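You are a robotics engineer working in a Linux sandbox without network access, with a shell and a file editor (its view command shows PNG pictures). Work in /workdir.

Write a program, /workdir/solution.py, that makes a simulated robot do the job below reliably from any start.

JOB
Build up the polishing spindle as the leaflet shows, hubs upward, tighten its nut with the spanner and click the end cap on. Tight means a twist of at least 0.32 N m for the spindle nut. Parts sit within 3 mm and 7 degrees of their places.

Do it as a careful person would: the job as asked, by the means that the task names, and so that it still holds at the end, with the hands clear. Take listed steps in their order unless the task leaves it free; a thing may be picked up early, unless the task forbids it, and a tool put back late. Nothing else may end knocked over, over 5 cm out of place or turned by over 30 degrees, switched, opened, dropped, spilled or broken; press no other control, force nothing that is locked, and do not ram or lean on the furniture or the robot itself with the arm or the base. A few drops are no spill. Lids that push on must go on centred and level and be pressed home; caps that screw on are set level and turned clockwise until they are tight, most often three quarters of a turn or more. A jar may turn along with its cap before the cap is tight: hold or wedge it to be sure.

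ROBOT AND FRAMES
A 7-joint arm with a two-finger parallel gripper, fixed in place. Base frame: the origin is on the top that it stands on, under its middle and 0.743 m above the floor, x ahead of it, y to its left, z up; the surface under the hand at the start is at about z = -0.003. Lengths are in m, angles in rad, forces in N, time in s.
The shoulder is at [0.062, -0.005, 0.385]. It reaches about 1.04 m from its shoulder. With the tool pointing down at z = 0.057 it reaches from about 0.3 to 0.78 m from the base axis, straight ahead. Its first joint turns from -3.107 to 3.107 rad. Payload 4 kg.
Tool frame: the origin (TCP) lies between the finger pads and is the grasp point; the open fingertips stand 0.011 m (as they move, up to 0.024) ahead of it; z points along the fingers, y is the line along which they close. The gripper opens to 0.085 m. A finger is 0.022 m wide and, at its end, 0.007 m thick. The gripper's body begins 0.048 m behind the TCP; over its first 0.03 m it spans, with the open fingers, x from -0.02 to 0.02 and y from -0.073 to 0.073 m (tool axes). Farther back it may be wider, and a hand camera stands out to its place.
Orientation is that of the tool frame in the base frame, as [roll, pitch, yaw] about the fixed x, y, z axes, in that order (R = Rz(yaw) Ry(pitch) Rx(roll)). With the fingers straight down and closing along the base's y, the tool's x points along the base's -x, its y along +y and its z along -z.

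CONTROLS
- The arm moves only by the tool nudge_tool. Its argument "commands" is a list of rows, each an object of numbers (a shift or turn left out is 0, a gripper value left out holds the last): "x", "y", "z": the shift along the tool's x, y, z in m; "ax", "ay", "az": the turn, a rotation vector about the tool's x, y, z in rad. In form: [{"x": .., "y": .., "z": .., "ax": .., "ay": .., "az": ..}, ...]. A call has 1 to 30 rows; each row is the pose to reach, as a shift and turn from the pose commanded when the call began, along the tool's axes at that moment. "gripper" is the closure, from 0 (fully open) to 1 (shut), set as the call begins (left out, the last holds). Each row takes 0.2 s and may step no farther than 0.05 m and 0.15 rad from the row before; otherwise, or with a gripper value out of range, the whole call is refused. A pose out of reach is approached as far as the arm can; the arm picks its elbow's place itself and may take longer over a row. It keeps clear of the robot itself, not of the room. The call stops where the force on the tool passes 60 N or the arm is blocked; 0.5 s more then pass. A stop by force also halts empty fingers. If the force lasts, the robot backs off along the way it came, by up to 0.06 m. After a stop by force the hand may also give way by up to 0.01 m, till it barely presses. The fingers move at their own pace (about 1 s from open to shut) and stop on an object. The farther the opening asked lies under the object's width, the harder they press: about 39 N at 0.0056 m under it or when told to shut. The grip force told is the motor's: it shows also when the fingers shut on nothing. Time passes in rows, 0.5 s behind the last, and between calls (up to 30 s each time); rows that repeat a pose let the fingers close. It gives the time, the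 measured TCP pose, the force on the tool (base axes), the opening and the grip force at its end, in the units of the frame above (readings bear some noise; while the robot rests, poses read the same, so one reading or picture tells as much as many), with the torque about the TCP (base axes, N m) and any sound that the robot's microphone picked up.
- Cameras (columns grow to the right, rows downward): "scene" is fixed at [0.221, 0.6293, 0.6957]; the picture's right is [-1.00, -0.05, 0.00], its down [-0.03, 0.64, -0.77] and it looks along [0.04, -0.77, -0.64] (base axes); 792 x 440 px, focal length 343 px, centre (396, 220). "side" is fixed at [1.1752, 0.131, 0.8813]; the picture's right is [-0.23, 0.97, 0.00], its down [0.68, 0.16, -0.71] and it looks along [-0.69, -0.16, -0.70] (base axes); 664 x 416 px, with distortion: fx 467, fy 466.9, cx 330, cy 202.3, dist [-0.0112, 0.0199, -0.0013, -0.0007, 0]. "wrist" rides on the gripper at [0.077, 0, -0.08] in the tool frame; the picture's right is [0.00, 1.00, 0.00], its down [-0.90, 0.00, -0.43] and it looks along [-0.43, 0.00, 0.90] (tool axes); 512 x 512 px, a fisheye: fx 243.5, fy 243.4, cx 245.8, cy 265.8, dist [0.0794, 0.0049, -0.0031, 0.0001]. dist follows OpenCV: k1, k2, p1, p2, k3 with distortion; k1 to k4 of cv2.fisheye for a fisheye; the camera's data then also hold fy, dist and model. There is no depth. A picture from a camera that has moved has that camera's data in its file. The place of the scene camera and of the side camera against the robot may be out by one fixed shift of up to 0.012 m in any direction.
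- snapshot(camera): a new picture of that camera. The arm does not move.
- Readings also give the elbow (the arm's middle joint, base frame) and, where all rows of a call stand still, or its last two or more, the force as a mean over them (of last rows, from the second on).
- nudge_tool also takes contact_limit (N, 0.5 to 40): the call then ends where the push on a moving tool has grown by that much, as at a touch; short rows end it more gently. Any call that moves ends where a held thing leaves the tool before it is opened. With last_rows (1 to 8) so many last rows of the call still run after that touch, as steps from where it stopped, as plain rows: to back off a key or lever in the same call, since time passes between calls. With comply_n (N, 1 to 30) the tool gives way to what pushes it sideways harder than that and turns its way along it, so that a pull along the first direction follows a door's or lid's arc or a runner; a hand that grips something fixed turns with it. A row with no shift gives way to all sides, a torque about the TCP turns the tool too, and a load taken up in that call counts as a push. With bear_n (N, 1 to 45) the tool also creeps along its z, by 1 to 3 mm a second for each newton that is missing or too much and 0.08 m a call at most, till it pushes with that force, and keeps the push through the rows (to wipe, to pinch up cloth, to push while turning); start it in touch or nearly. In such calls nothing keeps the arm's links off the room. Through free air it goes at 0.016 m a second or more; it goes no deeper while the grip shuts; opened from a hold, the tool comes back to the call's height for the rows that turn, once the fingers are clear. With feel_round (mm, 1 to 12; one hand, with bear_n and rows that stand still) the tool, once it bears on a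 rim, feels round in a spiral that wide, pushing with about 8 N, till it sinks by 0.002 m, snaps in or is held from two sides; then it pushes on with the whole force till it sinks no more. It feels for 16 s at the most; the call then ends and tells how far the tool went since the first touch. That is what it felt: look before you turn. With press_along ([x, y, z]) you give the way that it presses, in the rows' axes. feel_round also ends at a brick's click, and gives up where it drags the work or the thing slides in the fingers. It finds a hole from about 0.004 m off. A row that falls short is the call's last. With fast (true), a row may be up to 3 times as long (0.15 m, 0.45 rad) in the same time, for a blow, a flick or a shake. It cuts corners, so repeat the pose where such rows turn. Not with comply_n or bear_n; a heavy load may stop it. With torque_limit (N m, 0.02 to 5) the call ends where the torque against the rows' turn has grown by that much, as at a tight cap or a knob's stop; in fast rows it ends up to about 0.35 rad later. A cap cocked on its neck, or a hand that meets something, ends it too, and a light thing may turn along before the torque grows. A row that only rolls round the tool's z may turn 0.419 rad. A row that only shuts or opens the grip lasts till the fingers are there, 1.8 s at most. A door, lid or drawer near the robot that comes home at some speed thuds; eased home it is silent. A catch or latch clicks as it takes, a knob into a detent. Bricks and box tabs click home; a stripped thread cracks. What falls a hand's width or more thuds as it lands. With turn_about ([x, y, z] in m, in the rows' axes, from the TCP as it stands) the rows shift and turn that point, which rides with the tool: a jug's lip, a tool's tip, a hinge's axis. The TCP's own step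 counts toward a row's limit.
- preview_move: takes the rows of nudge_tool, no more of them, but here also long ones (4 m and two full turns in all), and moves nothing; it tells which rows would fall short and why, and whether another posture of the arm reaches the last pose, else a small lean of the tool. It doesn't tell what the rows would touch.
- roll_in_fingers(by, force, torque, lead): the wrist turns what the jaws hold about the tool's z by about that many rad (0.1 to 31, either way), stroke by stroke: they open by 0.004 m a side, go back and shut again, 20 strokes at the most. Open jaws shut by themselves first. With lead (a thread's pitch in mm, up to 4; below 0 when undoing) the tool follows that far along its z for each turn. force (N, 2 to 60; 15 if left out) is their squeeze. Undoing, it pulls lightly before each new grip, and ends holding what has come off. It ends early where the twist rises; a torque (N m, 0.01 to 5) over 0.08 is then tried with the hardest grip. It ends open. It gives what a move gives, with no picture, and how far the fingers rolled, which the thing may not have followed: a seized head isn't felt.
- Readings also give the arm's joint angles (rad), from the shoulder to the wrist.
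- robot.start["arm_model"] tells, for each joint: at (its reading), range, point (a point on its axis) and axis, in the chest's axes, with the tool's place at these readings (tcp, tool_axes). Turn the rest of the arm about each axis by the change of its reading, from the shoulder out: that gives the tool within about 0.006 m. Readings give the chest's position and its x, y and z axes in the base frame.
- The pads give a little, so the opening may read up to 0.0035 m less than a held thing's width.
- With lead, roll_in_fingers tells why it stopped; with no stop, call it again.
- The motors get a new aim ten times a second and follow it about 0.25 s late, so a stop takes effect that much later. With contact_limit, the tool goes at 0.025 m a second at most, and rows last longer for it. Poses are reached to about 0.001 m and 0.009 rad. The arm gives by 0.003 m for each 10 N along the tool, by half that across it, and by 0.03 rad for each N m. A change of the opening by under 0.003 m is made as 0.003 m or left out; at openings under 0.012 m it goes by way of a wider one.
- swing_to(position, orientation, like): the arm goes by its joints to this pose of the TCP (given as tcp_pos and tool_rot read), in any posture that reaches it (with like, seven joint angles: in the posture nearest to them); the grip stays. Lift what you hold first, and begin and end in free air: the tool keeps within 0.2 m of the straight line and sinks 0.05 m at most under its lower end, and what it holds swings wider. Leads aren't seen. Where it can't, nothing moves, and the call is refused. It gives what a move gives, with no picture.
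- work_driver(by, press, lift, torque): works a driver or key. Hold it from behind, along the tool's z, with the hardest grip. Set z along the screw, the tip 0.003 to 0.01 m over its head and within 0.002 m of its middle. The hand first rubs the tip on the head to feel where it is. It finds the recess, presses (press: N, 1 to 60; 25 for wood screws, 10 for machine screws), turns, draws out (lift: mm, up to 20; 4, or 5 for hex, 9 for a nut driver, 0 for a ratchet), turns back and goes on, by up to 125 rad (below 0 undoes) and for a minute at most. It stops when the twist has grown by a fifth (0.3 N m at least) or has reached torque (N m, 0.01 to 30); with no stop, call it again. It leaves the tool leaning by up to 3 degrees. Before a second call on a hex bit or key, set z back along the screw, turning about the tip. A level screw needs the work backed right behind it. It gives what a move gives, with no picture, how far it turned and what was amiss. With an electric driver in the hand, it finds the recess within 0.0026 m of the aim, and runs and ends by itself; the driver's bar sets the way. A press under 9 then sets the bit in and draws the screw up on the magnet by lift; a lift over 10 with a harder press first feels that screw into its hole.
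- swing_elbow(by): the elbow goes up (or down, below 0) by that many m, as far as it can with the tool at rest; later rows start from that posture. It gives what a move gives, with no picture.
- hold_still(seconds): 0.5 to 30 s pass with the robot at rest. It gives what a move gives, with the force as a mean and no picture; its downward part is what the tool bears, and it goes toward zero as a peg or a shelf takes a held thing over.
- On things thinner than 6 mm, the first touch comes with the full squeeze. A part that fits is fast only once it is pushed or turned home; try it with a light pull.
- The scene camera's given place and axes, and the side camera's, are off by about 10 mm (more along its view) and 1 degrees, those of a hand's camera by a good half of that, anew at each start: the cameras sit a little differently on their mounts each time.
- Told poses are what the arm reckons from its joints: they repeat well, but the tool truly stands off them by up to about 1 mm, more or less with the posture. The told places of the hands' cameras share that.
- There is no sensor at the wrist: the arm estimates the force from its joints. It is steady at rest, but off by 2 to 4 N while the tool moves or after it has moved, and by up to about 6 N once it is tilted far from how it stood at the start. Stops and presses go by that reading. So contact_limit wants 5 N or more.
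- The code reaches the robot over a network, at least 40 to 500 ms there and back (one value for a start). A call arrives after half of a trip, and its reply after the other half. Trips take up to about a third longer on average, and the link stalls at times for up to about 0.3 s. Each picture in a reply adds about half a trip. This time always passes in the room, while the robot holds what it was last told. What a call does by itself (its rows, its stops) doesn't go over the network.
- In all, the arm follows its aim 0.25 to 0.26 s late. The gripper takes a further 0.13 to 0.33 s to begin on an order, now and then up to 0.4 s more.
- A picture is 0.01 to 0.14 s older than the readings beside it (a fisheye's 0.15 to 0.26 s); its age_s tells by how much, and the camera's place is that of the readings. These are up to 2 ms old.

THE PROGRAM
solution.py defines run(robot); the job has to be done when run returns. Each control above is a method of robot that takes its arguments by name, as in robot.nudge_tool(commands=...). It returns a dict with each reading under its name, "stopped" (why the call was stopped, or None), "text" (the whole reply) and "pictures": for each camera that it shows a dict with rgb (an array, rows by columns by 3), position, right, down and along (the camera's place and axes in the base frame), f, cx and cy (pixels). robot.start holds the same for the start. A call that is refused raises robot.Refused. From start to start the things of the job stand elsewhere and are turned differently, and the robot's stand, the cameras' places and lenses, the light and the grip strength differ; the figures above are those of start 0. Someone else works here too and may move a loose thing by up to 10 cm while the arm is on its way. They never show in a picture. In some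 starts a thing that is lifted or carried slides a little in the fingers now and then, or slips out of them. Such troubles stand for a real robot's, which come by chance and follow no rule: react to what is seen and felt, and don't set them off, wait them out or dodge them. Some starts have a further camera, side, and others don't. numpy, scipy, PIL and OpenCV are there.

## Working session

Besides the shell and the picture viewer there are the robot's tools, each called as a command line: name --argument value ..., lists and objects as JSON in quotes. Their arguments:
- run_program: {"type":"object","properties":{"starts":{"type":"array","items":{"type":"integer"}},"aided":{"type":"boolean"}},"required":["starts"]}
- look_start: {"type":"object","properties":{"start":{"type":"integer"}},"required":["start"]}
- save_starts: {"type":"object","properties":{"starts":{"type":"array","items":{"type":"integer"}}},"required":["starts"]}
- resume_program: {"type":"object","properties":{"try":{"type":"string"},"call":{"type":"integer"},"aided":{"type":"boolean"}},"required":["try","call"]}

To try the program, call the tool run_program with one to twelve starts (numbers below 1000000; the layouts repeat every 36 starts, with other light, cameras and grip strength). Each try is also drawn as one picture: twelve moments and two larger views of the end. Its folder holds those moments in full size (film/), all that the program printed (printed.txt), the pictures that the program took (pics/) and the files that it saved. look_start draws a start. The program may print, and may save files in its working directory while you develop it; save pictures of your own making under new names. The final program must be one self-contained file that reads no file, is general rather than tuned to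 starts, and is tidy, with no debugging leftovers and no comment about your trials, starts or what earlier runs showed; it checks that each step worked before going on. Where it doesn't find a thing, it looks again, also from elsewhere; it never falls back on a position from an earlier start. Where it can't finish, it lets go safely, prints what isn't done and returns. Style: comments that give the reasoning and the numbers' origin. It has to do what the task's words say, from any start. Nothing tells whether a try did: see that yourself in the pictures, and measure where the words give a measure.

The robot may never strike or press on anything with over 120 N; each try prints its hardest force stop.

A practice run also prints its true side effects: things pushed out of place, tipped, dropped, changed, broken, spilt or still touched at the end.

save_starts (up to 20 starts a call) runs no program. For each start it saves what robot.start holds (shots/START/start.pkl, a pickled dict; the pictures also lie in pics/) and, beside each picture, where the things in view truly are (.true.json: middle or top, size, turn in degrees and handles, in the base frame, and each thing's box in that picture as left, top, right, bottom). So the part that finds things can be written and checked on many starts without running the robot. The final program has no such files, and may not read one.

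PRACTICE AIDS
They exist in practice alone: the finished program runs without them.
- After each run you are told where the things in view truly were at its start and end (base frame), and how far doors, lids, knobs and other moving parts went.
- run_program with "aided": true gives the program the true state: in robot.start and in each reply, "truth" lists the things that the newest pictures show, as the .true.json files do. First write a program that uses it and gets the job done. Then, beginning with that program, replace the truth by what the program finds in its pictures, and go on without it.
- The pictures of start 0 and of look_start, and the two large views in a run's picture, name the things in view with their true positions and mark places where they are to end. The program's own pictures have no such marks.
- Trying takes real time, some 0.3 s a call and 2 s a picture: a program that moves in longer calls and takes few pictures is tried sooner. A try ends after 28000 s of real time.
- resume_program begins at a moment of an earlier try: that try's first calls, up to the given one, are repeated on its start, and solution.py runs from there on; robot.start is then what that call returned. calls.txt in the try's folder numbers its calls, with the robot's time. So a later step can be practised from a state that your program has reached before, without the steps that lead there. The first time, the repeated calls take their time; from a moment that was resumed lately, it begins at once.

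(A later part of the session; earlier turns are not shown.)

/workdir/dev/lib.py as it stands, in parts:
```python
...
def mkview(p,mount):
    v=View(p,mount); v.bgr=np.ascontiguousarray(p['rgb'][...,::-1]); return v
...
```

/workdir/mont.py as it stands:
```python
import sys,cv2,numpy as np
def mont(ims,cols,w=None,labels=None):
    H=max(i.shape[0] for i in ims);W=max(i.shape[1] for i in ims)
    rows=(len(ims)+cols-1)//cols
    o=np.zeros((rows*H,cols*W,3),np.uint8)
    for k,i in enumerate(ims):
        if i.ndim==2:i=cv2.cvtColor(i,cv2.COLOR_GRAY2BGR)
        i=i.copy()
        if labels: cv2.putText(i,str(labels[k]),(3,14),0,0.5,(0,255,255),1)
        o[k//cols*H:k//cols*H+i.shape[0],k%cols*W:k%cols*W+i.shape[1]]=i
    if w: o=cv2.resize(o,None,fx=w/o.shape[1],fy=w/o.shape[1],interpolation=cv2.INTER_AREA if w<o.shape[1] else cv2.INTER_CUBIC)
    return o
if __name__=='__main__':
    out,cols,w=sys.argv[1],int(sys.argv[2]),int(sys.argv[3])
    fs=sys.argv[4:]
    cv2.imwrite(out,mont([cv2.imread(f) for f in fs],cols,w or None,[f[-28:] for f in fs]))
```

```bash
cd /workdir; cat src/25_find.py src/40_room.py
```

```text
# ---------------------------------------------------------------- finding things in pictures

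def outline_of(kind, angle, toward):
    """A part's edges about the middle of its top, for a camera that lies in direction toward."""
    if kind is NUT:
        return joined(hexagon(kind.radius, angle), circle(0.006, 18))
    if kind is CAP:
        # Its dome has no edge: what shows is the near half of its foot and the far shoulder.
        points, tangents = circle(0.0107)
        return points - np.outer(np.where(points @ toward > 0, kind.height, 0.0045), UP), tangents
    return joined(circle(kind.radius), circle(BORE, 24))


def match_part(view, kind, top, reach):
    """The best match of a part whose top is expected at top, and the part's angle."""
    def attempt(angle):
        return view.match(top, outline_of(kind, angle, view.place - top), reach), angle

    if kind is not NUT:
        return attempt(0.0)
    return max(map(attempt, np.radians(np.arange(0, 60, 10))), key=lambda found: found[0].share)


def nut_angle(view, top):
    """Bearing of a flat of the nut whose top is at top."""
    angles = np.radians(np.arange(60))
    votes = [view.votes(top, hexagon(NUT.radius, angle)) for angle in angles]
    return np.angle(np.sum((votes - np.min(votes)) ** 2 * np.exp(6j * angles))) / 6


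def peaks(score, least, spacing, most):
    """Rows and columns of the highest local maxima."""
    top = (score >= cv2.dilate(score, np.ones((spacing | 1, spacing | 1)))) & (score > least)
    return np.argwhere(top)[np.argsort(-score[top])[:most]]


def find_parts(view, z):
    """Loose parts on a bench at height z: the right colour, wood round it, the right outline."""
    height = view.place[2] - z
    step = max(height / 200, 0.001)
    uv = view.project(grid(view.place, 1.2 * height + 0.04, step, z + 0.014))
    wood, clear = pixels(view.wood, uv), pixels(view.clear, uv)
    found = []
    for kind in KINDS:
        like = pixels(view.likeness(kind.tint), uv)
        score = (ring_mean(like, -step if kind is CAP else BORE + 0.0005, kind.radius, step)
                 - ring_mean(like, kind.radius + 0.005, kind.radius + 0.010, step))
        if kind is NUT:
            score -= 0.4 * ring_mean(like, -step, 0.003, step)
        score *= np.minimum(ring_mean(wood, kind.rim + 0.005, kind.rim + 0.012, step) / 0.5, 1) * (clear > 0.5)
        for row, column in peaks(score, 0.25, int(2 * kind.rim / step), 8):
            top = view.on_level(uv[row, column], z + kind.height)
            match, angle = match_part(view, kind, top, 0.008)
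            fit = match.share * np.exp(-0.5 * ((match.size - 1) / 0.12) ** 2)
            if fit > 0.36:
                place = at_height(view.on_level(match.pixel, top[2]), z)
                found.append(Part(kind, place, angle, fit * score[row, column] ** 0.5, view.pixel_size(top)))
    return best_of_each_place(found)


def best_of_each_place(parts):
    kept = []
    for part in sorted(parts, key=lambda part: -part.score):
        if all(apart(part.place, other.place) > max(part.kind.rim, other.kind.rim) for other in kept):
            kept.append(part)
    return kept


def plan_view(views, image_of, cells):
    """What the views show at the cells, the sharper ones counting for more; 0 where none sees."""
    total, weights = 0, 0.012 ** -2
    for view in views:
        uv = view.project(cells)
        weight = pixels(view.clear, uv) / view.pixel_size(cells) ** 2
        total, weights = total + weight * pixels(image_of(view), uv), weights + weight
    return np.float32(total / weights)


def box_mean(image, along, across, angle, step):
    """Mean of a top view over a turned rectangle, given by its spans, about each point."""
    cells = grid((0, 0), np.hypot(np.abs(along).max(), np.abs(across).max()) + step, step, 0) @ about(2, angle)
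    kernel = 1.0
    for axis, (low, high) in enumerate((along, across)):
        kernel = kernel * np.clip(np.minimum(cells[..., axis] - low, high - cells[..., axis]) / step + 0.5, 0, 1)
    return cv2.filter2D(image, -1, kernel / kernel.sum())


def find_bench(views, z):
    """The four sides (outward normal, offset) of the rectangle round the wood and the stand."""
    cells = grid((0.3, 0), 1.3, 0.01, z)
    labels, count = ndimage.label(ndimage.binary_opening(plan_view(views, lambda v: v.wood, cells) > 0.45, iterations=2))
    if not count:
        return []
    wood = cells[labels == np.bincount(labels.ravel())[1:].argmax() + 1]
    # Turned the right way, the rectangle has the most wood close along its sides.
    out = wood @ level(np.radians(np.arange(360))).T
    angle = np.radians(((out > out.max(0) - 0.025).sum(0) ** 2).reshape(4, 90).sum(0).argmax())
    points = np.vstack([wood, circle(0.1)[0] + [0.04, 0, 0]])
    return [(normal, (points @ normal).max()) for normal in level(angle + np.arange(4) * np.pi / 2)]


def find_board(views, spots):
    """The leaflet: white all over, with no white round it. spots are places for its lower edge."""
    def on_board(across, up):
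        return np.column_stack([up * BOARD_TOP * BOARD_LEAN, across * BOARD_HALF, up * BOARD_TOP])

    ticks = np.linspace(-0.92, 0.92, 5)
    inside = on_board(np.tile(ticks, 3), np.repeat([0.06, 0.5, 0.94], 5))
    outside = np.vstack([on_board(np.repeat([-1.1, 1.1], 3), np.tile([0.1, 0.5, 0.9], 2)),
                         on_board(ticks, np.full(5, 1.08)), on_board(ticks, np.zeros(5)) - [0.02, 0, 0]])
    points, signs = np.vstack([inside, outside]), np.repeat([1.0, -0.7], [len(inside), len(outside)])
    # Closing wipes the print out. Paper is about 2.5 times as bright as the wood.
    papers = [(np.clip(cv2.morphologyEx(view.tint[..., 0], cv2.MORPH_CLOSE, np.ones((7, 7))) * 3 - 1.1, 0, 1) - 0.3)
              * view.clear for view in views]

    def best(edges, backs):
        scores = [sum(pixels(paper, view.project(edges[:, None] + points @ about(2, back).T)) @ signs
                      for view, paper in zip(views, papers)) for back in backs]
        row, column = np.unravel_index(np.argmax(scores), (len(backs), len(edges)))
        return edges[column], backs[row], np.max(scores)

    edge, back, score = best(spots, np.radians(np.arange(0, 360, 12)))
    for step in (0.012, 0.004):
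        edge, back, score = best(grid(edge, 4.1 * step, step, edge[2]).reshape(-1, 3), back + 4 * step * np.arange(-4, 5))
    return (edge, back) if score > 7 else None


def find_plate(views, cells, step):
    """Middle and angle of the spindle's green plate."""
    green = plan_view(views, lambda v: v.likeness(PLATE_TINT, (0.3, 0.06, 0.08)), cells + PLATE_TOP * UP)
    wood = plan_view(views, lambda v: v.wood, cells)
    score = ring_mean(green, 0.03, 0.052, step) * ring_mean(wood, 0.08, 0.1, step)
    if score.max() < 0.15:
        return None
    middle = cells[np.unravel_index(score.argmax(), score.shape)]
    offsets = cells - middle
    corners = green * (np.abs(length(offsets) - 0.066) < 0.01)
    return middle, np.angle(-np.sum(corners * np.exp(4j * bearing(offsets)))) / 4


def find_spanner(views, cells, step):
    """The spanner as a grey bar with wood on both sides, and wood in and round its ring."""
    cells = cells + SPANNER_HEIGHT * UP
    steel = plan_view(views, lambda v: v.likeness(FLANGE.tint, (1.2, 0.09, 0.11)) * (1 - v.wood), cells)
    wood = plan_view(views, lambda v: v.wood, cells)
    ring = (ring_mean(steel, 0.009, 0.014, step) - ring_mean(steel, -step, 0.006, step)
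            - ring_mean(steel, 0.017, 0.022, step))
    ring = cv2.dilate(np.clip(ring, 0, 0.4), np.ones((3, 3)))
    best = (0.12, None)
    for angle in np.radians(np.arange(0, 180, 4)):
        sides = np.minimum(*(box_mean(wood, (-0.08, 0.08), span, angle, step) for span in ((0.018, 0.03), (-0.03, -0.018))))
        bar = np.minimum(*(box_mean(steel, span, (-0.007, 0.007), angle, step) for span in ((-0.08, 0), (0, 0.08))))
        for way in (angle, angle + np.pi):
            score = bar * sides * (0.4 + 1.5 * ndimage.shift(ring, -RING * level(way)[1::-1] / step, order=0))
            if score.max() > best[0]:
                best = (score.max(), (cells[np.unravel_index(score.argmax(), score.shape)], way))
    return best[1]


def fit_spanner(view, middle, axes, reach, turns):
    """Match the ring, then swing the handle's edges about it by each of turns.

    axes has x toward the ring and z up. Gives the ring's match, its expected top, and the turn."""
    def turned(outline, R):
        return outline[0] @ R.T, outline[1] @ R.T

    top = middle + axes @ [RING, 0, RING_TOP]
    match = view.match(top, turned(joined(*map(circle, RING_RADII)), axes), reach)
    seen = view.place + view.ray(match.pixel) * length(top - view.place)
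    x = np.tile(np.linspace(-0.03, 0.075, 22), 2)
    edges = np.column_stack([x - RING, np.interp(x, *HANDLE) * np.repeat([1, -1], 22), 0 * x - RING_TOP])
    handle = edges, np.tile([1.0, 0, 0], (len(x), 1))
    votes = [view.votes(seen, turned(handle, axes @ about(2, angle))) for angle in turns]
    return match, top, turns[ndimage.gaussian_filter1d(votes, 1.5).argmax()]


# ---------------------------------------------------------------- room to move

def solid(centre, half, top, angle=0.0, rounding=0.0, bottom=-1.0):
    """An upright box, or with half = (0, 0) and a rounding, a cylinder."""
    return (centre[0], centre[1], half[0], half[1], angle, rounding, bottom, top)


# The robot's own stand: plate, pedestal, pole and the column up to the shoulder.
STAND = [solid((0.02, 0.038), (0.107, 0.175), 0.113, bottom=0.07),
         solid((0.04, 0), (0, 0), 0.08, rounding=0.1),
         solid((-0.05, 0.17), (0, 0), 2.0, rounding=0.04)]
COLUMN = solid((0.06, 0), (0, 0), 0.44, rounding=0.06)


def gaps(balls, solids):
    """Least distance between each set of balls (sets, balls, 4) and the solids."""
    least = np.full(len(balls), 1.0)
    x, y, z, radius = np.float32(balls).transpose(2, 0, 1)
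    for cx, cy, half_x, half_y, angle, rounding, bottom, top in np.float32(solids):
        c, s = np.cos(angle), np.sin(angle)
        u = np.abs((x - cx) * c + (y - cy) * s) - half_x
        v = np.abs((y - cy) * c - (x - cx) * s) - half_y
        beside = np.hypot(np.maximum(u, 0), np.maximum(v, 0)) - rounding
        over = np.maximum(z - top, bottom - z)
        least = np.minimum(least, (np.hypot(np.maximum(beside, 0), np.maximum(over, 0)) - radius).min(1))
    return least


def placed(balls, p, R):
    """Balls given in tool axes, at each of the tool's poses."""
    centres = p[:, None] + balls[:, :3] @ R.transpose(0, 2, 1)
    return np.dstack([centres, np.broadcast_to(balls[:, 3], centres.shape[:2])])


class Room:
    """What stands where, and ways for the arm between these things."""

    def __init__(self, kin):
        self.kin = kin
        self.z = -0.005            # the bench lies within a centimetre under the base's origin
        self.parts = []
        self.spindle = None        # foot of its axis
        self.plate_angle = 0.0
        self.stack = []            # kinds that are on it
        self.spanner = None        # middle and bearing of its ring
        self.board = None          # middle of the leaflet's lower edge and bearing of its back
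        self.walls = []            # (outward normal, offset)
        self.edges = []            # the same for the bench's four sides
        self.random = np.random.default_rng(0)

    @property
    def stack_top(self):
        return self.spindle[2] + SEAT + sum(kind.height for kind in self.stack)

    def solids(self, but=None, shaft=True):
        def disc(place, radius, top):
            return solid(place, (0, 0), top, rounding=radius)

        found = list(STAND)
        if self.spindle is None or self.board is None:       # the tall things may be anywhere
            found.append(solid((0, 0), (2, 2), self.z + BOARD_TOP))
        for part in self.parts:
            if part is not but:
                found.append(disc(part.place, part.kind.rim, part.place[2] + part.kind.rim_height))
                if part.kind in WHEELS:
                    found.append(disc(part.place, part.kind.radius, part.place[2] + part.kind.height))
        if self.spindle is not None:
            found.append(solid(self.spindle, (PLATE_HALF - 0.008,) * 2, self.z + BOLT_TOP, self.plate_angle, 0.008))
            if shaft:
                found.append(disc(self.spindle, 0.03, self.z + SEAT))
                found.append(disc(self.spindle, 0.006, self.z + TIP))
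                tops = self.z + SEAT + np.cumsum([kind.height for kind in self.stack])
                found += [disc(self.spindle, rim, top) for rim, top in
                          {kind.rim: top for kind, top in zip(self.stack, tops)}.items()]
        if self.spanner is not None and self.spanner is not but:
            found.append(solid(self.spanner[0], (0.11, 0.005), self.z + 0.02, self.spanner[1], 0.016))
            found.append(solid(self.spanner[0], (0.051, 0.03), self.z + 0.012, self.spanner[1]))
        if self.board is not None:
            edge, back = self.board
            for top in np.linspace(0.045, BOARD_TOP, 6):     # steps that cover the slope
                front = (top - 0.045) * BOARD_LEAN - 0.01
                found.append(solid(edge + level(back) * (front + 0.2) / 2,
                                   ((0.2 - front) / 2, BOARD_HALF + 0.015), self.z + top + 0.005, back))
        return found

    def hand_gap(self, p, R, balls, solids):
        return gaps(placed(balls, p, R), solids + [COLUMN])

    def arm_gap(self, q, solids):
        """Room round the links from the elbow to the wrist; the joints are the thick places."""
        points = self.kin.forward(q)[2]
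        shares = np.linspace(0, 1, 9)
        centres = points[:, 3, None] + shares[:, None] * (points[:, 5] - points[:, 3])[:, None]
        radii = np.interp(shares, [0, 0.25, 0.5, 0.7, 1], [0.072, 0.065, 0.048, 0.045, 0.058])
        least = gaps(np.dstack([centres, np.broadcast_to(radii, centres.shape[:2])]), solids + [COLUMN])
        for normal, offset in self.walls + [(-UP, -self.z)]:
            least = np.minimum(least, (offset - centres @ normal - radii).min(1))
        return least

    def gap(self, q, balls, solids):
        """Room round the whole arm, with balls for the hand and what it holds."""
        p, R, _, _ = self.kin.forward(q)
        hand = placed(balls, p, R)
        least = np.minimum(self.arm_gap(q, solids), gaps(hand, solids + [COLUMN]))
        for normal, offset in self.walls + [(-UP, -self.z)]:
            least = np.minimum(least, (offset - hand[..., :3] @ normal - hand[..., 3]).min(1))
        return least

    def inside_bench(self, points):
        """How far points lie inside the bench's outline."""
        return np.min([offset - points @ normal for normal, offset in self.edges] or
                      [np.ones(points.shape[:-1])], 0)

    def bench_cells(self, step):
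        """A grid over the bench."""
        corners = np.array([normal * offset + self.edges[n - 1][0] * self.edges[n - 1][1]
                            for n, (normal, offset) in enumerate(self.edges)])
        x, y = np.meshgrid(*(np.arange(low, high, step) for low, high in zip(corners.min(0)[:2], corners.max(0))))
        return np.dstack([x, y, np.full_like(x, self.z)])

    @property
    def bench_middle(self):
        return at_height(sum(normal * offset for normal, offset in self.edges) / 2, self.z)

    def route(self, start, goal, balls, loaded=False):
        """Postures that lead from start to goal with room to spare, by up to two on the way."""
        kin, solids = self.kin, self.solids()
        ends = np.array([start, goal])
        end_places, end_gaps = kin.forward(ends)[0], self.gap(ends, balls, solids)

        def free(a, b, over_bench):
            rough = kin.forward(np.linspace(a, b, 8))[0]
            count = int(max(length(np.diff(rough, axis=0)).sum() / 0.015, np.abs(a - b).max() / 0.1)) + 3
            q = np.linspace(a, b, count)
            places = kin.forward(q)[0]
            if over_bench and self.inside_bench(places).min() < min(0.03, *self.inside_bench(end_places)) - 0.01:
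                return False
            # 25 mm all round, except near an end that has less itself.
            wanted = np.minimum(0.025, (end_gaps - 0.004 - 0.15 * np.abs(end_gaps)
                                        + 0.08 * length(places[:, None] - end_places)).min(1))
            return all((self.gap(q[part], balls, solids) > wanted[part]).all()
                       for part in (slice(2, None, 4), slice(None)))

        shares, heights = np.meshgrid([0, 0.3, 0.7, 1], [0.16, 0.31, 0.38, 0.48])
        seeds = start + shares.reshape(-1, 1) * (goal - start)
        p, R, _, _ = kin.forward(seeds)
        p[:, 2] = heights.ravel()
        wrist = p - kin.hand * R[:, :, 2] - kin.shoulder
        spare = np.sqrt(np.maximum((0.98 * (kin.upper + kin.fore)) ** 2 - wrist[:, 2] ** 2, 0.01))
        p -= level(bearing(wrist)) * np.maximum(length(wrist[:, :2]) - spare, 0)[:, None]
        raised = kin.follow(seeds, p, R)[0]
        for attempt, scatter in enumerate((0, 0.15, 0.3, 0, 0.2, 0.4, 0.6)):
            stops = np.clip(raised + self.random.normal(0, 1, raised.shape) * scatter,
                            kin.range[:, 0] + 0.1, kin.range[:, 1] - 0.1)
            nodes = np.vstack([ends, stops[self.gap(stops, balls, solids) > 0.025]])
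            places = kin.forward(nodes)[0]
            cost = np.abs(nodes[:, None] - nodes).max(2) + 3 * length(places[:, None] - places) + 0.5
            middle = range(2, len(nodes))
            ways = [(0, 1)] + [(0, a, 1) for a in middle] + [(0, a, b, 1) for a in middle for b in middle if a != b]
            known = {}
            for legs in sorted((list(zip(way, way[1:])) for way in ways), key=lambda legs: sum(cost[l] for l in legs)):
                if not all(known.get(leg, True) for leg in legs):
                    continue
                for a, b in legs:
                    if (a, b) not in known:
                        # What is carried stays over the bench where that can be done.
                        known[a, b] = free(nodes[a], nodes[b], loaded and attempt < 3)
                    if not known[a, b]:
                        break
                else:
                    return [nodes[b] for _, b in legs]
        raise Trouble("no clear way for the arm")

    def postures(self, p, R, others=()):
        """All usable postures for a stack of poses, from which the tool can also go straight to
        each of the stacks of places in others. Gives the poses' indices and the postures there."""
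        index = np.tile(np.arange(len(p)), 2)
        q, good = (np.concatenate(both) for both in zip(*(self.kin.postures(p, R, w) for w in (1, -1))))
        index, chain = index[good], q[good][:, None]
        for places in others:
            if not len(index):
                break
            q, good = self.kin.follow(chain[:, -1], places[index], R[index])
            good &= np.abs(q - chain[:, -1]).max(1) < 1.0
            index, chain = index[good], np.concatenate([chain, q[:, None]], 1)[good]
        return index, chain

    def strain(self, chain):
        """A cost for postures near the joints' ends."""
        margin = np.minimum(chain - self.kin.range[:, 0], self.kin.range[:, 1] - chain)
        return 4 * np.maximum(0.4 - margin, 0).sum(2).max(1)
```

```bash
cd /workdir; cat dev/lib.py dev/e4.py dev/e7.py dev/e11.py
```

```text
import glob,pickle,json,sys,time
sys.path.insert(0,'/workdir')
from mont import mont
for _f in sorted(glob.glob('/workdir/src/*.py')): exec(compile(open(_f).read(),_f,'exec'))
np.set_printoptions(suppress=True,precision=4,linewidth=200)
def pic(path):
    d=json.load(open(path[:-4]+'.json')); d['rgb']=cv2.imread(path)[...,::-1].copy(); return d
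def mkview(p,mount):
    v=View(p,mount); v.bgr=np.ascontiguousarray(p['rgb'][...,::-1]); return v
def ortho(v,c,half,step,z=None):
    uv=v.project(grid(c,half,step,c[2] if z is None else z)).astype(np.float32)
    return cv2.remap(v.bgr,uv,None,cv2.INTER_CUBIC)
import time
LEAN=np.radians(54)
def grip_point(lean,width):
    """Where the middle of a part's grip lies in tool axes (level of the pads' lowest corner)."""
    t=np.maximum(np.abs(lean),1e-6); h=.005
    ahead=(np.minimum(h/np.tan(t),.022*np.cos(t)-(h-.022*np.sin(t))*np.tan(t))-h*np.tan(t))/2
    s=np.where(lean<0,-1,1)
    return np.stack([s*(-.011+ahead*np.cos(t)),0*t,fingertip(width)+ahead*np.sin(t)],-1)
def say(a,tag):
    r=a.reply; extra=[l for l in r['text'].split('\n') if l.split(':')[0] not in ('t','tcp_pos','tool_rot','wrist_force','ft_torque','opening','grip_force','joint angles','elbow','chest position','chest axes','mean force') and 'joints allow' not in l and 'changed by as much' not in l]
    print(f"{tag} t={r['t']} p={r['tcp_pos']} F={r['wrist_force']} T={r['ft_torque']} o={r['opening']} g={r['grip_force']}",'STOP' if r['stopped'] else '',*[e[:600] for e in extra])
def setup(robot):
    a=Arm(robot); room=Room(a.kin); room.z=-.0034
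    room.spindle=np.array([.4338,.0422,room.z]); room.plate_angle=np.radians(6.4+45)
    room.spanner=(np.array([.129,.289,0]),np.radians(39)); room.board=(np.array([.49,-.34,0]),np.arctan2(-.85,-.53))
    return a,room
def goto(a,room,q,extra=None):
    b=hand_balls(a.opening); b=b if extra is None else np.vstack([b,extra]); t=time.time()
    w=room.route(a.joints,q,b); print(' route',len(w),round(time.time()-t,1))
    for x in w: a.swing(x)
def pick(a,room,part,leans,heads=np.radians(np.arange(0,360,10))):
    k=part.kind; w=2*k.radius-.002; wo=w+.018
    H,Ln=[x.ravel() for x in np.meshgrid(heads,leans)]
    R=hand_axes(H,Ln); floor=part.place+UP*((k.rim_height if k in WHEELS else 0)+.001)
    g=grip_point(Ln,w); p=floor-np.einsum('nij,nj->ni',R,g)
    hover=p+.03*UP-.03*R[:,:,2]
    i,ch=room.postures(hover,R,[p]); S=room.solids(part)
    hg=np.min([room.hand_gap(p[i]+s*(hover-p)[i],R[i],hand_balls(wo),S) for s in (0,.3,1)],0); ag=room.arm_gap(ch[:,1],S)
    cost=room.strain(ch)+300*np.maximum(.012-hg,0)+100*np.maximum(.03-ag,0)+.2*np.abs(ch[:,0]-a.joints).max(1)
    b=cost.argmin(); j=i[b]; print(k.name,len(i),'head',np.degrees(H[j]).round(),'gaps',hg[b].round(3),ag[b].round(3),ch[b,1].round(2))
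    a.jaws(wo); goto(a,room,ch[b,0]); a.rest(); a.robot.snapshot(camera='wrist')
    a.line(p[j]+.016*UP); a.line(p[j]-.012*UP,step=.003,contact_limit=6); say(a,' touch')
    z=a.place[2]+(fingertip(w)-fingertip(wo))*np.cos(Ln[j])+.001; print('  dz',z-p[j,2])
    a.line(at_height(p[j],z),R[j]); a.jaws(w-.008); say(a,' grip')
    held=(part.place+UP*(z-p[j,2])*(k not in WHEELS)-a.place)@a.axes; held[1]=0
    a.line(a.aim+.015*UP);a.line(hover[j]); say(a,' lifted')
    return held,Ln[j]
def thread(a,room,k,held,lean):
    H=np.radians(np.arange(0,360,10)); R=hand_axes(H,lean+0*H)
    top=room.spindle+UP*(TIP+.02)-R@held; low=at_height(room.spindle,room.stack_top)-R@held
    i,ch=room.postures(top,R,[(top+low)/2,low,low-.06*R[:,:,2]]); S=room.solids(shaft=False)
    hg=room.hand_gap(low[i],R[i],hand_balls(.07),S); ag=room.arm_gap(ch[:,2],S)
    cost=room.strain(ch)+300*np.maximum(.012-hg,0)+100*np.maximum(.03-ag,0)+.5*np.abs(ch[:,0]-a.joints).max(1)
    b=cost.argmin(); j=i[b]; print(' place head',np.degrees(H[j]).round(),ch[b,0].round(2),ch[b,2].round(2))
    ex=np.array([np.r_[held+(level(t)*(k.rim-.008)+.008*UP)@R[j],.01] for t in np.arange(12)*np.pi/6])
    goto(a,room,ch[b,0],ex); a.line(top[j]-.014*UP,rest=2); say(a,' above');a.robot.snapshot(camera='wrist')
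    a.line(low[j]-.005*UP,step=.01,contact_limit=10); say(a,' down'); print('  short',(a.place-low[j]).round(4),a.joints)
    return low[j],R[j]
def run(robot):
    a,room=setup(robot); KN={k.name:k for k in KINDS}
    room.parts=[Part(KN[t['name']],at_height(t['centre'],room.z),np.radians(t['yaw'])) for t in robot.start['truth'] if t['name'] in KN]
    for n,k in enumerate(STACK):
        part=max((p for p in room.parts if p.kind is k),key=lambda p:apart(p.place,a.kin.shoulder))
        held,lean=pick(a,room,part,[LEAN]); room.parts.remove(part)
        low,R=thread(a,room,k,held,lean)
        for _ in range(3):
            if a.place[2]-low[2]<.004: break
            a.line(at_height(a.aim,low[2]-.005),step=.01,contact_limit=14,comply_n=4); say(a,' down2'); print('  short',(a.place-low).round(4))
        robot.snapshot(camera='wrist')
        a.jaws(2*k.radius+.012); a.shift(-.06*R[:,2]); room.stack.append(k)
        r=robot.snapshot(camera='wrist'); print([(t['name'],t['centre'],t['foot_top_z'],t['tilt']) for t in r['truth'] if apart(t['centre'],room.spindle)<.03][-1:])
LEAN=np.radians(57)
KN={k.name:k for k in KINDS}
def refresh(robot,room):
    T=robot.snapshot(camera='scene')['truth']+robot.snapshot(camera='side')['truth']
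    room.parts=[]
    for t in T:
        if t['name'] in KN and t['centre'][2]<.02 and all(apart(p.place,t['centre'])>.005 for p in room.parts):
            room.parts.append(Part(KN[t['name']],at_height(t['centre'],room.z),np.radians(t['yaw'])))
def run(robot):
    global say
    if 'arm_model' not in robot.start: robot.start['arm_model']=MODEL
    a,room=setup(robot); loud=say; say=lambda *x:None
    refresh(robot,room)
    for n,k in enumerate(STACK):
        for att in range(6):
            part=max((p for p in room.parts if p.kind is k),key=lambda p:apart(p.place,a.kin.shoulder))
            try:
                held,lean=pick(a,room,part,[LEAN]); room.parts.remove(part)
                low,R=thread(a,room,k,held,lean)
                if 'left the tool' in str(a.reply['stopped']): raise Trouble('left')
                break
            except Trouble as e:
                loud(a,'TROUBLE %s'%e); a.jaws(.085); a.shift(.1*UP); refresh(robot,room)
        a.jaws(2*k.radius+.012); a.shift(-.06*R[:,2]); room.stack.append(k)
    say=loud
    part=[p for p in room.parts if p.kind is NUT][0]
    held,lean=pick(a,room,part,[0.],part.angle+np.pi/2+np.arange(6)*np.pi/3); room.parts.remove(part)
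    low,R=thread(a,room,NUT,held,lean)
    a.rest();say(a,'rest'); robot.snapshot(camera='wrist'); a.rest()
import pickle,time
CAMERA=np.array([.0775,0,-.0814])
def run(robot):
    a=Arm(robot); room=Room(a.kin); mount=np.zeros(6); log=[(robot.start,robot.start['pictures']['wrist'])]
    views=[View(log[0][1],mount)]
    def look(spot,dist,wish,leans=(0,.3,.6,.9)):
        H,L=[x.ravel() for x in np.meshgrid(wish+np.radians(np.arange(0,360,15)),leans)]
        R=hand_axes(H,L); p=spot-R@(CAMERA+dist*UP)
        i,ch=room.postures(p,R); b=hand_balls(a.opening); g=room.gap(ch[:,0],b,room.solids())
        cost=room.strain(ch)+np.abs(wrap(H[i]-wish))+2*np.abs(L[i])+.3*np.abs(ch[:,0]-a.joints).max(1)+100*(g<.026)
        if not len(i) or cost.min()>99: print('no view'); return
        k=cost.argmin(); print('view',spot.round(2),np.degrees([wrap(H[i[k]]-wish),L[i[k]]]).round(),end=' ')
        for q in room.route(a.joints,ch[k,0],b): a.swing(q)
        a.rest(); r=robot.snapshot(camera='wrist'); log.append((dict(a.reply,truth=r['truth']),r['pictures']['wrist'])); views.append(View(log[-1][1],mount))
    def fit():
        room.edges=find_bench(views,room.z)
        c=room.bench_cells(.03); room.board=find_board(views,c[room.inside_bench(c)>.05])
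        pl=find_plate(views,room.bench_cells(.003),.003)
        if pl: room.spindle,room.plate_angle=pl
        half=[o-n@room.bench_middle for n,o in room.edges]; k=int(half[1]<half[0])
        if (room.board[0]-room.bench_middle+.1*level(room.board[1]))@room.edges[k][0]<0: k+=2
        room.walls=[(room.edges[(k+j)%4][0],room.edges[(k+j)%4][1]+m) for j,m in ((0,-.04),(1,.08),(3,.08))]
        return room.edges[k][0],room.edges[k-1][0],half
    try:
        room.edges=find_bench(views,room.z)
        look(room.bench_middle,.55,bearing(a.axes[:,0]))
        room.edges=find_bench(views,room.z)
        look(room.bench_middle,.55,bearing(a.axes[:,0])-np.sign(a.joints[6])*np.pi/2)
        room.edges=find_bench(views,room.z)
        along,off=max(room.edges,key=lambda e:e[1]); half=off-along@room.bench_middle
        for s,sg in ((-.6,-1),(-.2,-1),(.2,1),(.6,1)):
            look(room.bench_middle+s*half*along,.42,bearing(sg*along))
        back,along,half=fit(); room.spanner=find_spanner(views,room.bench_cells(.003),.003)
        for j in range(3):
            h=bearing(back)+1+j*2.09
            look(room.spindle+.1*level(h),.2,h+np.pi,(0.25,.5,.75))
    finally:
        pickle.dump(log,open('log.pkl','wb'))
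```

```bash
cd /workdir; cat dev/e8.py dev/e10_open.py dev/e9.py; cat dev/t1.py dev/t2.py dev/t6.py dev/t10.py
```

```text
def tr(robot,name,cam='wrist'):
    T=robot.snapshot(camera=cam)['truth']
    for t in T:
        if t['name'] in name: print('   ',{k:v for k,v in t.items() if k not in('box','size')})
def sp(robot,a,tag):
    r=robot.snapshot(camera='wrist'); T=r['truth']; sp.view=View(r['pictures']['wrist'],MOUNT0)
    n=[(t['yaw'],t['foot_top_z']) for t in T if t['name']=='spindle nut']
    for t in T:
        if t['name']=='spanner': print('   ',tag,a.reply['t'],((t['centre']-a.place)@a.axes*1e3).round(1),t['yaw'],t['tilt'],t['foot_top_z'],a.opening,'nut',n); return t
MOUNT0=np.array([0.0065,-0.0079,0.0019,0.0002,0.0095,0.0025])
PIV=np.array([0,0,.0145])
def ringfit(a,pitch,arm=.11):
    v=sp.view; best=None
    for ph in pitch+np.radians([0,-2,2,4,6]):
        S=a.axes@about(1,ph); c=a.place+a.axes@PIV+S@[arm,0,-.006]
        pts,tan=joined(circle(.0133),circle(.0106))
        m=v.match(c,(pts@S.T,tan@S.T),.004)
        if best is None or m.share>best[0].share: best=m,c
    m,c=best; p=v.place+v.ray(m.pixel)*length(c-v.place)/m.size; r=(p-a.place)@a.axes
    d=r-PIV; ph=np.arctan2(-d[2],d[0])-np.arcsin(.006/length(d))
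    return r,ph,p,m
def tru(robot):
    r=robot.snapshot(camera='wrist'); T={t['name']:t for t in r['truth']}; sp.view=View(r['pictures']['wrist'],MOUNT0); return T['spanner'],T['spindle nut']
def run(robot):
    a,room=setup(robot); room.stack=STACK+[NUT]; t,n=tru(robot); ph=0
    c=at_height(room.spindle,.2306)
    def pose(s,d,y,z,roll=0,yaw=0):
        # slot frame in tool axes
        S=about(1,ph)@np.diag([1,-1,-1.])@about(2,np.radians(196))
        A=PIV+about(1,ph)@[-.094,.0036,0]+S@[0,-.0097,-.0042]
        R=about(2,s+yaw)@about(0,np.radians(roll))@S.T
        return c+about(2,s+yaw)@[d,-.0095+y,z]-R@A,R
    a.shift(.03*UP); p,R=pose(np.radians(96),-.028,0,.06); i,ch=room.postures(p[None],R[None]); a.swing(ch[0,0]); a.rest(); t,n=tru(robot)
    for dh,y,z in ((0,0,0),(0,.001,0),(0,-.001,0),(5,0,0),(-5,0,0),(0,0,.0015),(0,0,-.0015),(10,0,0),(-10,0,0)):
        _,ph,_,_=ringfit(a,ph)
        s=np.radians(n['yaw']-30+dh); d=-.002
        a.line(*pose(s,d,y-.002,z+.003,20),step=.005,rest=1)
        P=[pose(s,d,y-.002,z+k,20) for k in np.linspace(.002,-.0035,4)]+[pose(s,d,y+k,z-.0035,20) for k in np.linspace(-.001,.002,5)]
        P+=[pose(s,d,y+.002,z-.0035,k) for k in np.linspace(20,0,14)]+[pose(s,d,y,z-.004,0)]*3
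        a.through(P); t,n=tru(robot); print(dh,y,z,np.degrees([ph,ringfit(a,ph)[1]]).round(1),t['foot_top_z'],t['tilt'],t['yaw'],n['yaw'],a.force)
        a.through([pose(s,d+.0015*np.sin(i),y+.0005*np.sin(1.7*i),k) for i,k in enumerate(np.linspace(z-.004,-.008,13))]+[pose(s,d,y,-.008)]*2); t,n=tru(robot)
        print('   deeper',np.degrees(ringfit(a,ph)[1]).round(1),t['foot_top_z'],t['tilt'],a.force,end='')
        a.line(*pose(s,d,y,-.008,0,-.15),step=.004,rest=2); t,n=tru(robot); print('   turned',t['yaw'],n['yaw'],end='')
        a.line(*pose(s,d,y,-.008,0,.06),step=.004); a.line(*pose(s,d,y,-.008,0,.02),step=.004)
        a.line(*pose(s,-.022,y,-.008,0,.02),step=.003);a.line(*pose(s,-.022,y,.004,0,.02),step=.004,rest=2); t,n=tru(robot); print('  out',n['yaw'])
def run(robot):
    a,room=setup(robot); room.stack=STACK+[NUT]; room.parts=[Part(CAP,[.4,.197,room.z])]
    for i in range(2):
        a.call('roll_in_fingers',by=12,lead=1.75,torque=.06); say(a,'r3'); tr(robot,['spindle nut'])
    a.jaws(.04); a.shift(.06*UP,rest=2); tr(robot,['spindle nut'])
    part=room.parts[0]
    held,lean=pick(a,room,part,[0.]); room.parts.remove(part)
    low,R=thread(a,room,CAP,held,lean); tr(robot,['end cap']); a.rest(); a.robot.snapshot(camera='wrist')
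    for f in (10,20,30,40):
        a.line(a.aim-.02*UP,step=.002,contact_limit=f); say(a,'press%d'%f); tr(robot,['end cap'])
    a.jaws(.04); a.shift(.04*UP); a.jaws(0); tr(robot,['end cap'])
    for f in (10,40):
        a.line(a.aim-.05*UP,step=.002,contact_limit=f); say(a,'press%d'%f); tr(robot,['end cap'])
    a.shift(.04*UP); a.jaws(.085); tr(robot,['end cap'])
from lib import *
mount=np.zeros(6)
L=pickle.load(open('../runs/008_start0/log.pkl','rb'))
T=L[0][1]['truth']; V=[mkview(l[2],mount) for l in L]
L4=pickle.load(open('../runs/004_start0/log.pkl','rb')); N={l[0]:mkview(l[1]['pictures']['wrist'],mount) for l in L4 if 'wrist' in l[1]['pictures']}
V+=[N[k] for k in ('sp0','sp1','sp2','sp3','cap','fl')]
F=np.array([at_height(t['centre'],.006) for t in T if t['name']=='flange'])
for it in range(3):
    obs=[]
    for v in V:
        for j,p in enumerate(F if it==0 else P):
            if v.sees(p)[0] and v.pixel_size(p)<.0028:
                m=v.match(p,joined(circle(.026),circle(.0064,24)),.015 if it==0 else .004)
                if m.share>.7: obs.append((v,j,m))
    def res(x):
        mount[:]=x[:6]; P=np.c_[x[7:].reshape(-1,2),np.full(6,x[6])]
        return np.concatenate([(v.project(P[j])-m.pixel)*length(P[j]-v.place)/243.5*1e3 for v,j,m in obs])
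    r=least_squares(res,np.r_[mount,.006,F[:,:2].ravel()],x_scale=.001,loss='soft_l1'); x=r.x; res(x); P=np.c_[x[7:].reshape(-1,2),np.full(6,x[6])]
    print(len(obs),mount,x[6],r.fun.std(),((P-F)*1e3).round(1)[:,:2].ravel(),np.median([m.size for _,_,m in obs]))
e=r.fun.reshape(-1,2)
for v in V: print(np.mean([e[i] for i,o in enumerate(obs) if o[0] is v],0).round(2),end=' ')
if __name__=='__main__':
    g=lambda n:[t['centre'] for t in T if t['name']==n]
    ims=[ortho(N['sp2'],g('mop wheel')[0],.06,.0003,.025),ortho(N['sp1'],g('brush wheel')[0],.06,.0003,.025),ortho(N['sp1'],g('felt wheel')[0],.06,.0003,.025),ortho(N['sp1'],[.436,.035],.08,.0004,.008),ortho(N['sp3'],[.436,.035],.08,.0004,.008),ortho(N['span0'],[.129,.289],.12,.0006,.013),ortho(N['span1'],[.129,.289],.12,.0006,.013),ortho(N['nut'],[.345,.385],.02,.0001,.0065)]
    cv2.imwrite('../tmp/a.png',mont(ims,4))
from t1 import *
print()
# bolts
B=np.array([[.436+(x-200)*.0004,.035+(y-200)*.0004,.01] for x,y in [(210,70),(47,202),(177,367),(340,235)]])
for b in B:
    obs=[(v,m) for v in V if v.sees(b)[0] and v.pixel_size(b)<.002 for m in [v.match(b,circle(.0052,24),.004)] if m.share>.6]
    r=least_squares(lambda p:np.concatenate([v.project(p)-m.pixel for v,m in obs]),b,loss='soft_l1',x_scale=.001); b[:]=r.x; print(len(obs),b,r.fun.std())
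c=B.mean(0);print(c)
def side(v,c,z0,z1,half,step):
    u=level(bearing(c-v.place)+np.pi/2)
    S,Z=np.meshgrid(np.arange(-half,half,step),np.arange(z1,z0,-step))
    im=cv2.remap(v.bgr,v.project(at_height(c,0)+S[...,None]*u+Z[...,None]*UP).astype(np.float32),None,cv2.INTER_CUBIC)
    for z in np.arange(np.ceil(z0*100)/100,z1,.01): y=int((z1-z)/step); cv2.line(im,(0,y),(60,y),(0,255,0)); cv2.putText(im,'%.2f'%z,(0,y-2),0,.4,(0,255,0))
    im[::4,im.shape[1]//2]=(0,0,255)
    return im
if __name__=='__main__':
    cv2.imwrite('../tmp/a.png',mont([side(N['sp2'],c,.195,.265,.02,.00012),side(N['sp1'],c,.195,.265,.02,.00012),side(N['sp3'],c,-.01,.06,.02,.00012),side(N['cap'],c,-.01,.06,.02,.00012)],4))
from lib import *
import collections
KN={k.name:k for k in KINDS}
def truth(s):
    T=[]
    for f in glob.glob(f'../shots/{s}/pics/*.true.json'):
        for t in json.load(open(f))['things']:
            if all(u['name']!=t['name'] or apart(u['centre'],t['centre'])>.003 for u in T): T.append(t)
    return T
STARTS=list(range(36))+[36,39,45,50,72,75,81,999999]
if __name__=='__main__':
  st=collections.defaultdict(list); t0=time.time(); miss=collections.Counter()
  for s in STARTS:
    T=[t for t in truth(s) if t['name'] in KN]; z=T[0]['foot_top_z'][0]
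    v=mkview(pic(f'../shots/{s}/pics/000_wrist.png'),np.zeros(6))
    F=find_parts(v,z)
    for d,sc,m in F:
        t=min(T,key=lambda t:apart(t['centre'],d.place)); lab=t['name'] if apart(t['centre'],d.place)<.025 else 'none'
        if d.grain<.0035: st[d.kind.name,lab].append((sc,m.share,m.size,d.score))
    for t in T:
        c=np.array(t['centre'])
        if v.sees(c)[0] and v.pixel_size(c)<.0035 and not any(d.kind.name==t['name'] and apart(c,d.place)<.025 for d,_,_ in F): miss[t['name']]+=1; print('miss',s,t['name'],v.project(c).round())
  print(time.time()-t0,miss)
  for k in sorted(st): a=np.array(st[k]); print(k,len(a),*[np.percentile(a[:,i],[0,10,50,90,100]).round(2) for i in (0,2,3)])
from t6 import *
ims=[];labs=[]
for s in STARTS:
    st=pickle.load(open(f'../shots/{s}/start.pkl','rb')); room=Room(Kinematics(st)); v=mkview(st['pictures']['wrist'],np.zeros(6)); views=[v]; t0=time.time()
    room.edges=find_bench(views,room.z); c=room.bench_cells(.03); b=find_board(views,c[room.inside_bench(c)>.05]); t1=time.time()
    pl=find_plate(views,room.bench_cells(.003),.003); sp=find_spanner(views,room.bench_cells(.003),.003)
    im=v.bgr.copy()
    def poly(P,col):
        P=np.array(P); Q=np.vstack([np.linspace(P[i-1],P[i],12) for i in range(len(P))]); cv2.polylines(im,[v.project(Q).astype(np.int32)],True,col,2)
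    poly([n*o+room.edges[i-1][0]*room.edges[i-1][1] for i,(n,o) in enumerate(room.edges)],(0,255,0))
    if b: poly(b[0]+np.array([[0,-.21,0],[0,.21,0],[.146,.21,.265],[.146,-.21,.265]])@about(2,b[1]).T,(0,0,255))
    if pl: poly(pl[0]+.078*level(pl[1]+np.pi/4+np.arange(4)*np.pi/2),(255,0,255))
    if sp: poly([sp[0]+RING*level(sp[1]),sp[0]-RING*level(sp[1]+.2),sp[0]-RING*level(sp[1]-.2)],(255,255,0))
    ims.append(im[:400]); labs.append(s)
print(t1-t0,time.time()-t1)
cv2.imwrite('../tmp/a.png',mont(ims,8,2000,labs))
```

View /workdir/start0/pics/000_side.png

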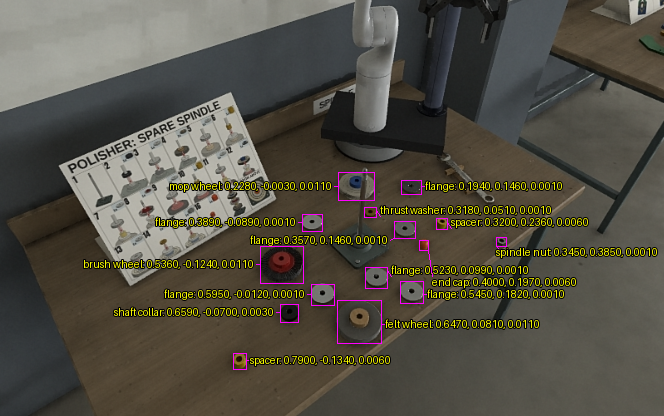

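```bash
cd /workdir/dev; cat > t11.py <<'E'
from t6 import *
def load(s,run='027'):
    L=pickle.load(open(f'../runs/{run}_start{s}/log.pkl','rb')); mount=np.zeros(6)
    return L,mount,[mkview(p,mount) for _,p in L]
SS=(1,3,4,9,14,17,18,25)
if __name__=='__main__':
  ims=[];labs=[]
  for s in SS[:4]:
    L,mount,V=load(s)
    for i in range(9):
        ims.append(V[i].bgr[:400] if i<len(V) else V[0].bgr[:400]*0); labs.append(f'{s}:{i}')
  cv2.imwrite('../tmp/a.png',mont(ims,9,2200,labs))
E
python t11.py
```

```text
(no output)
```

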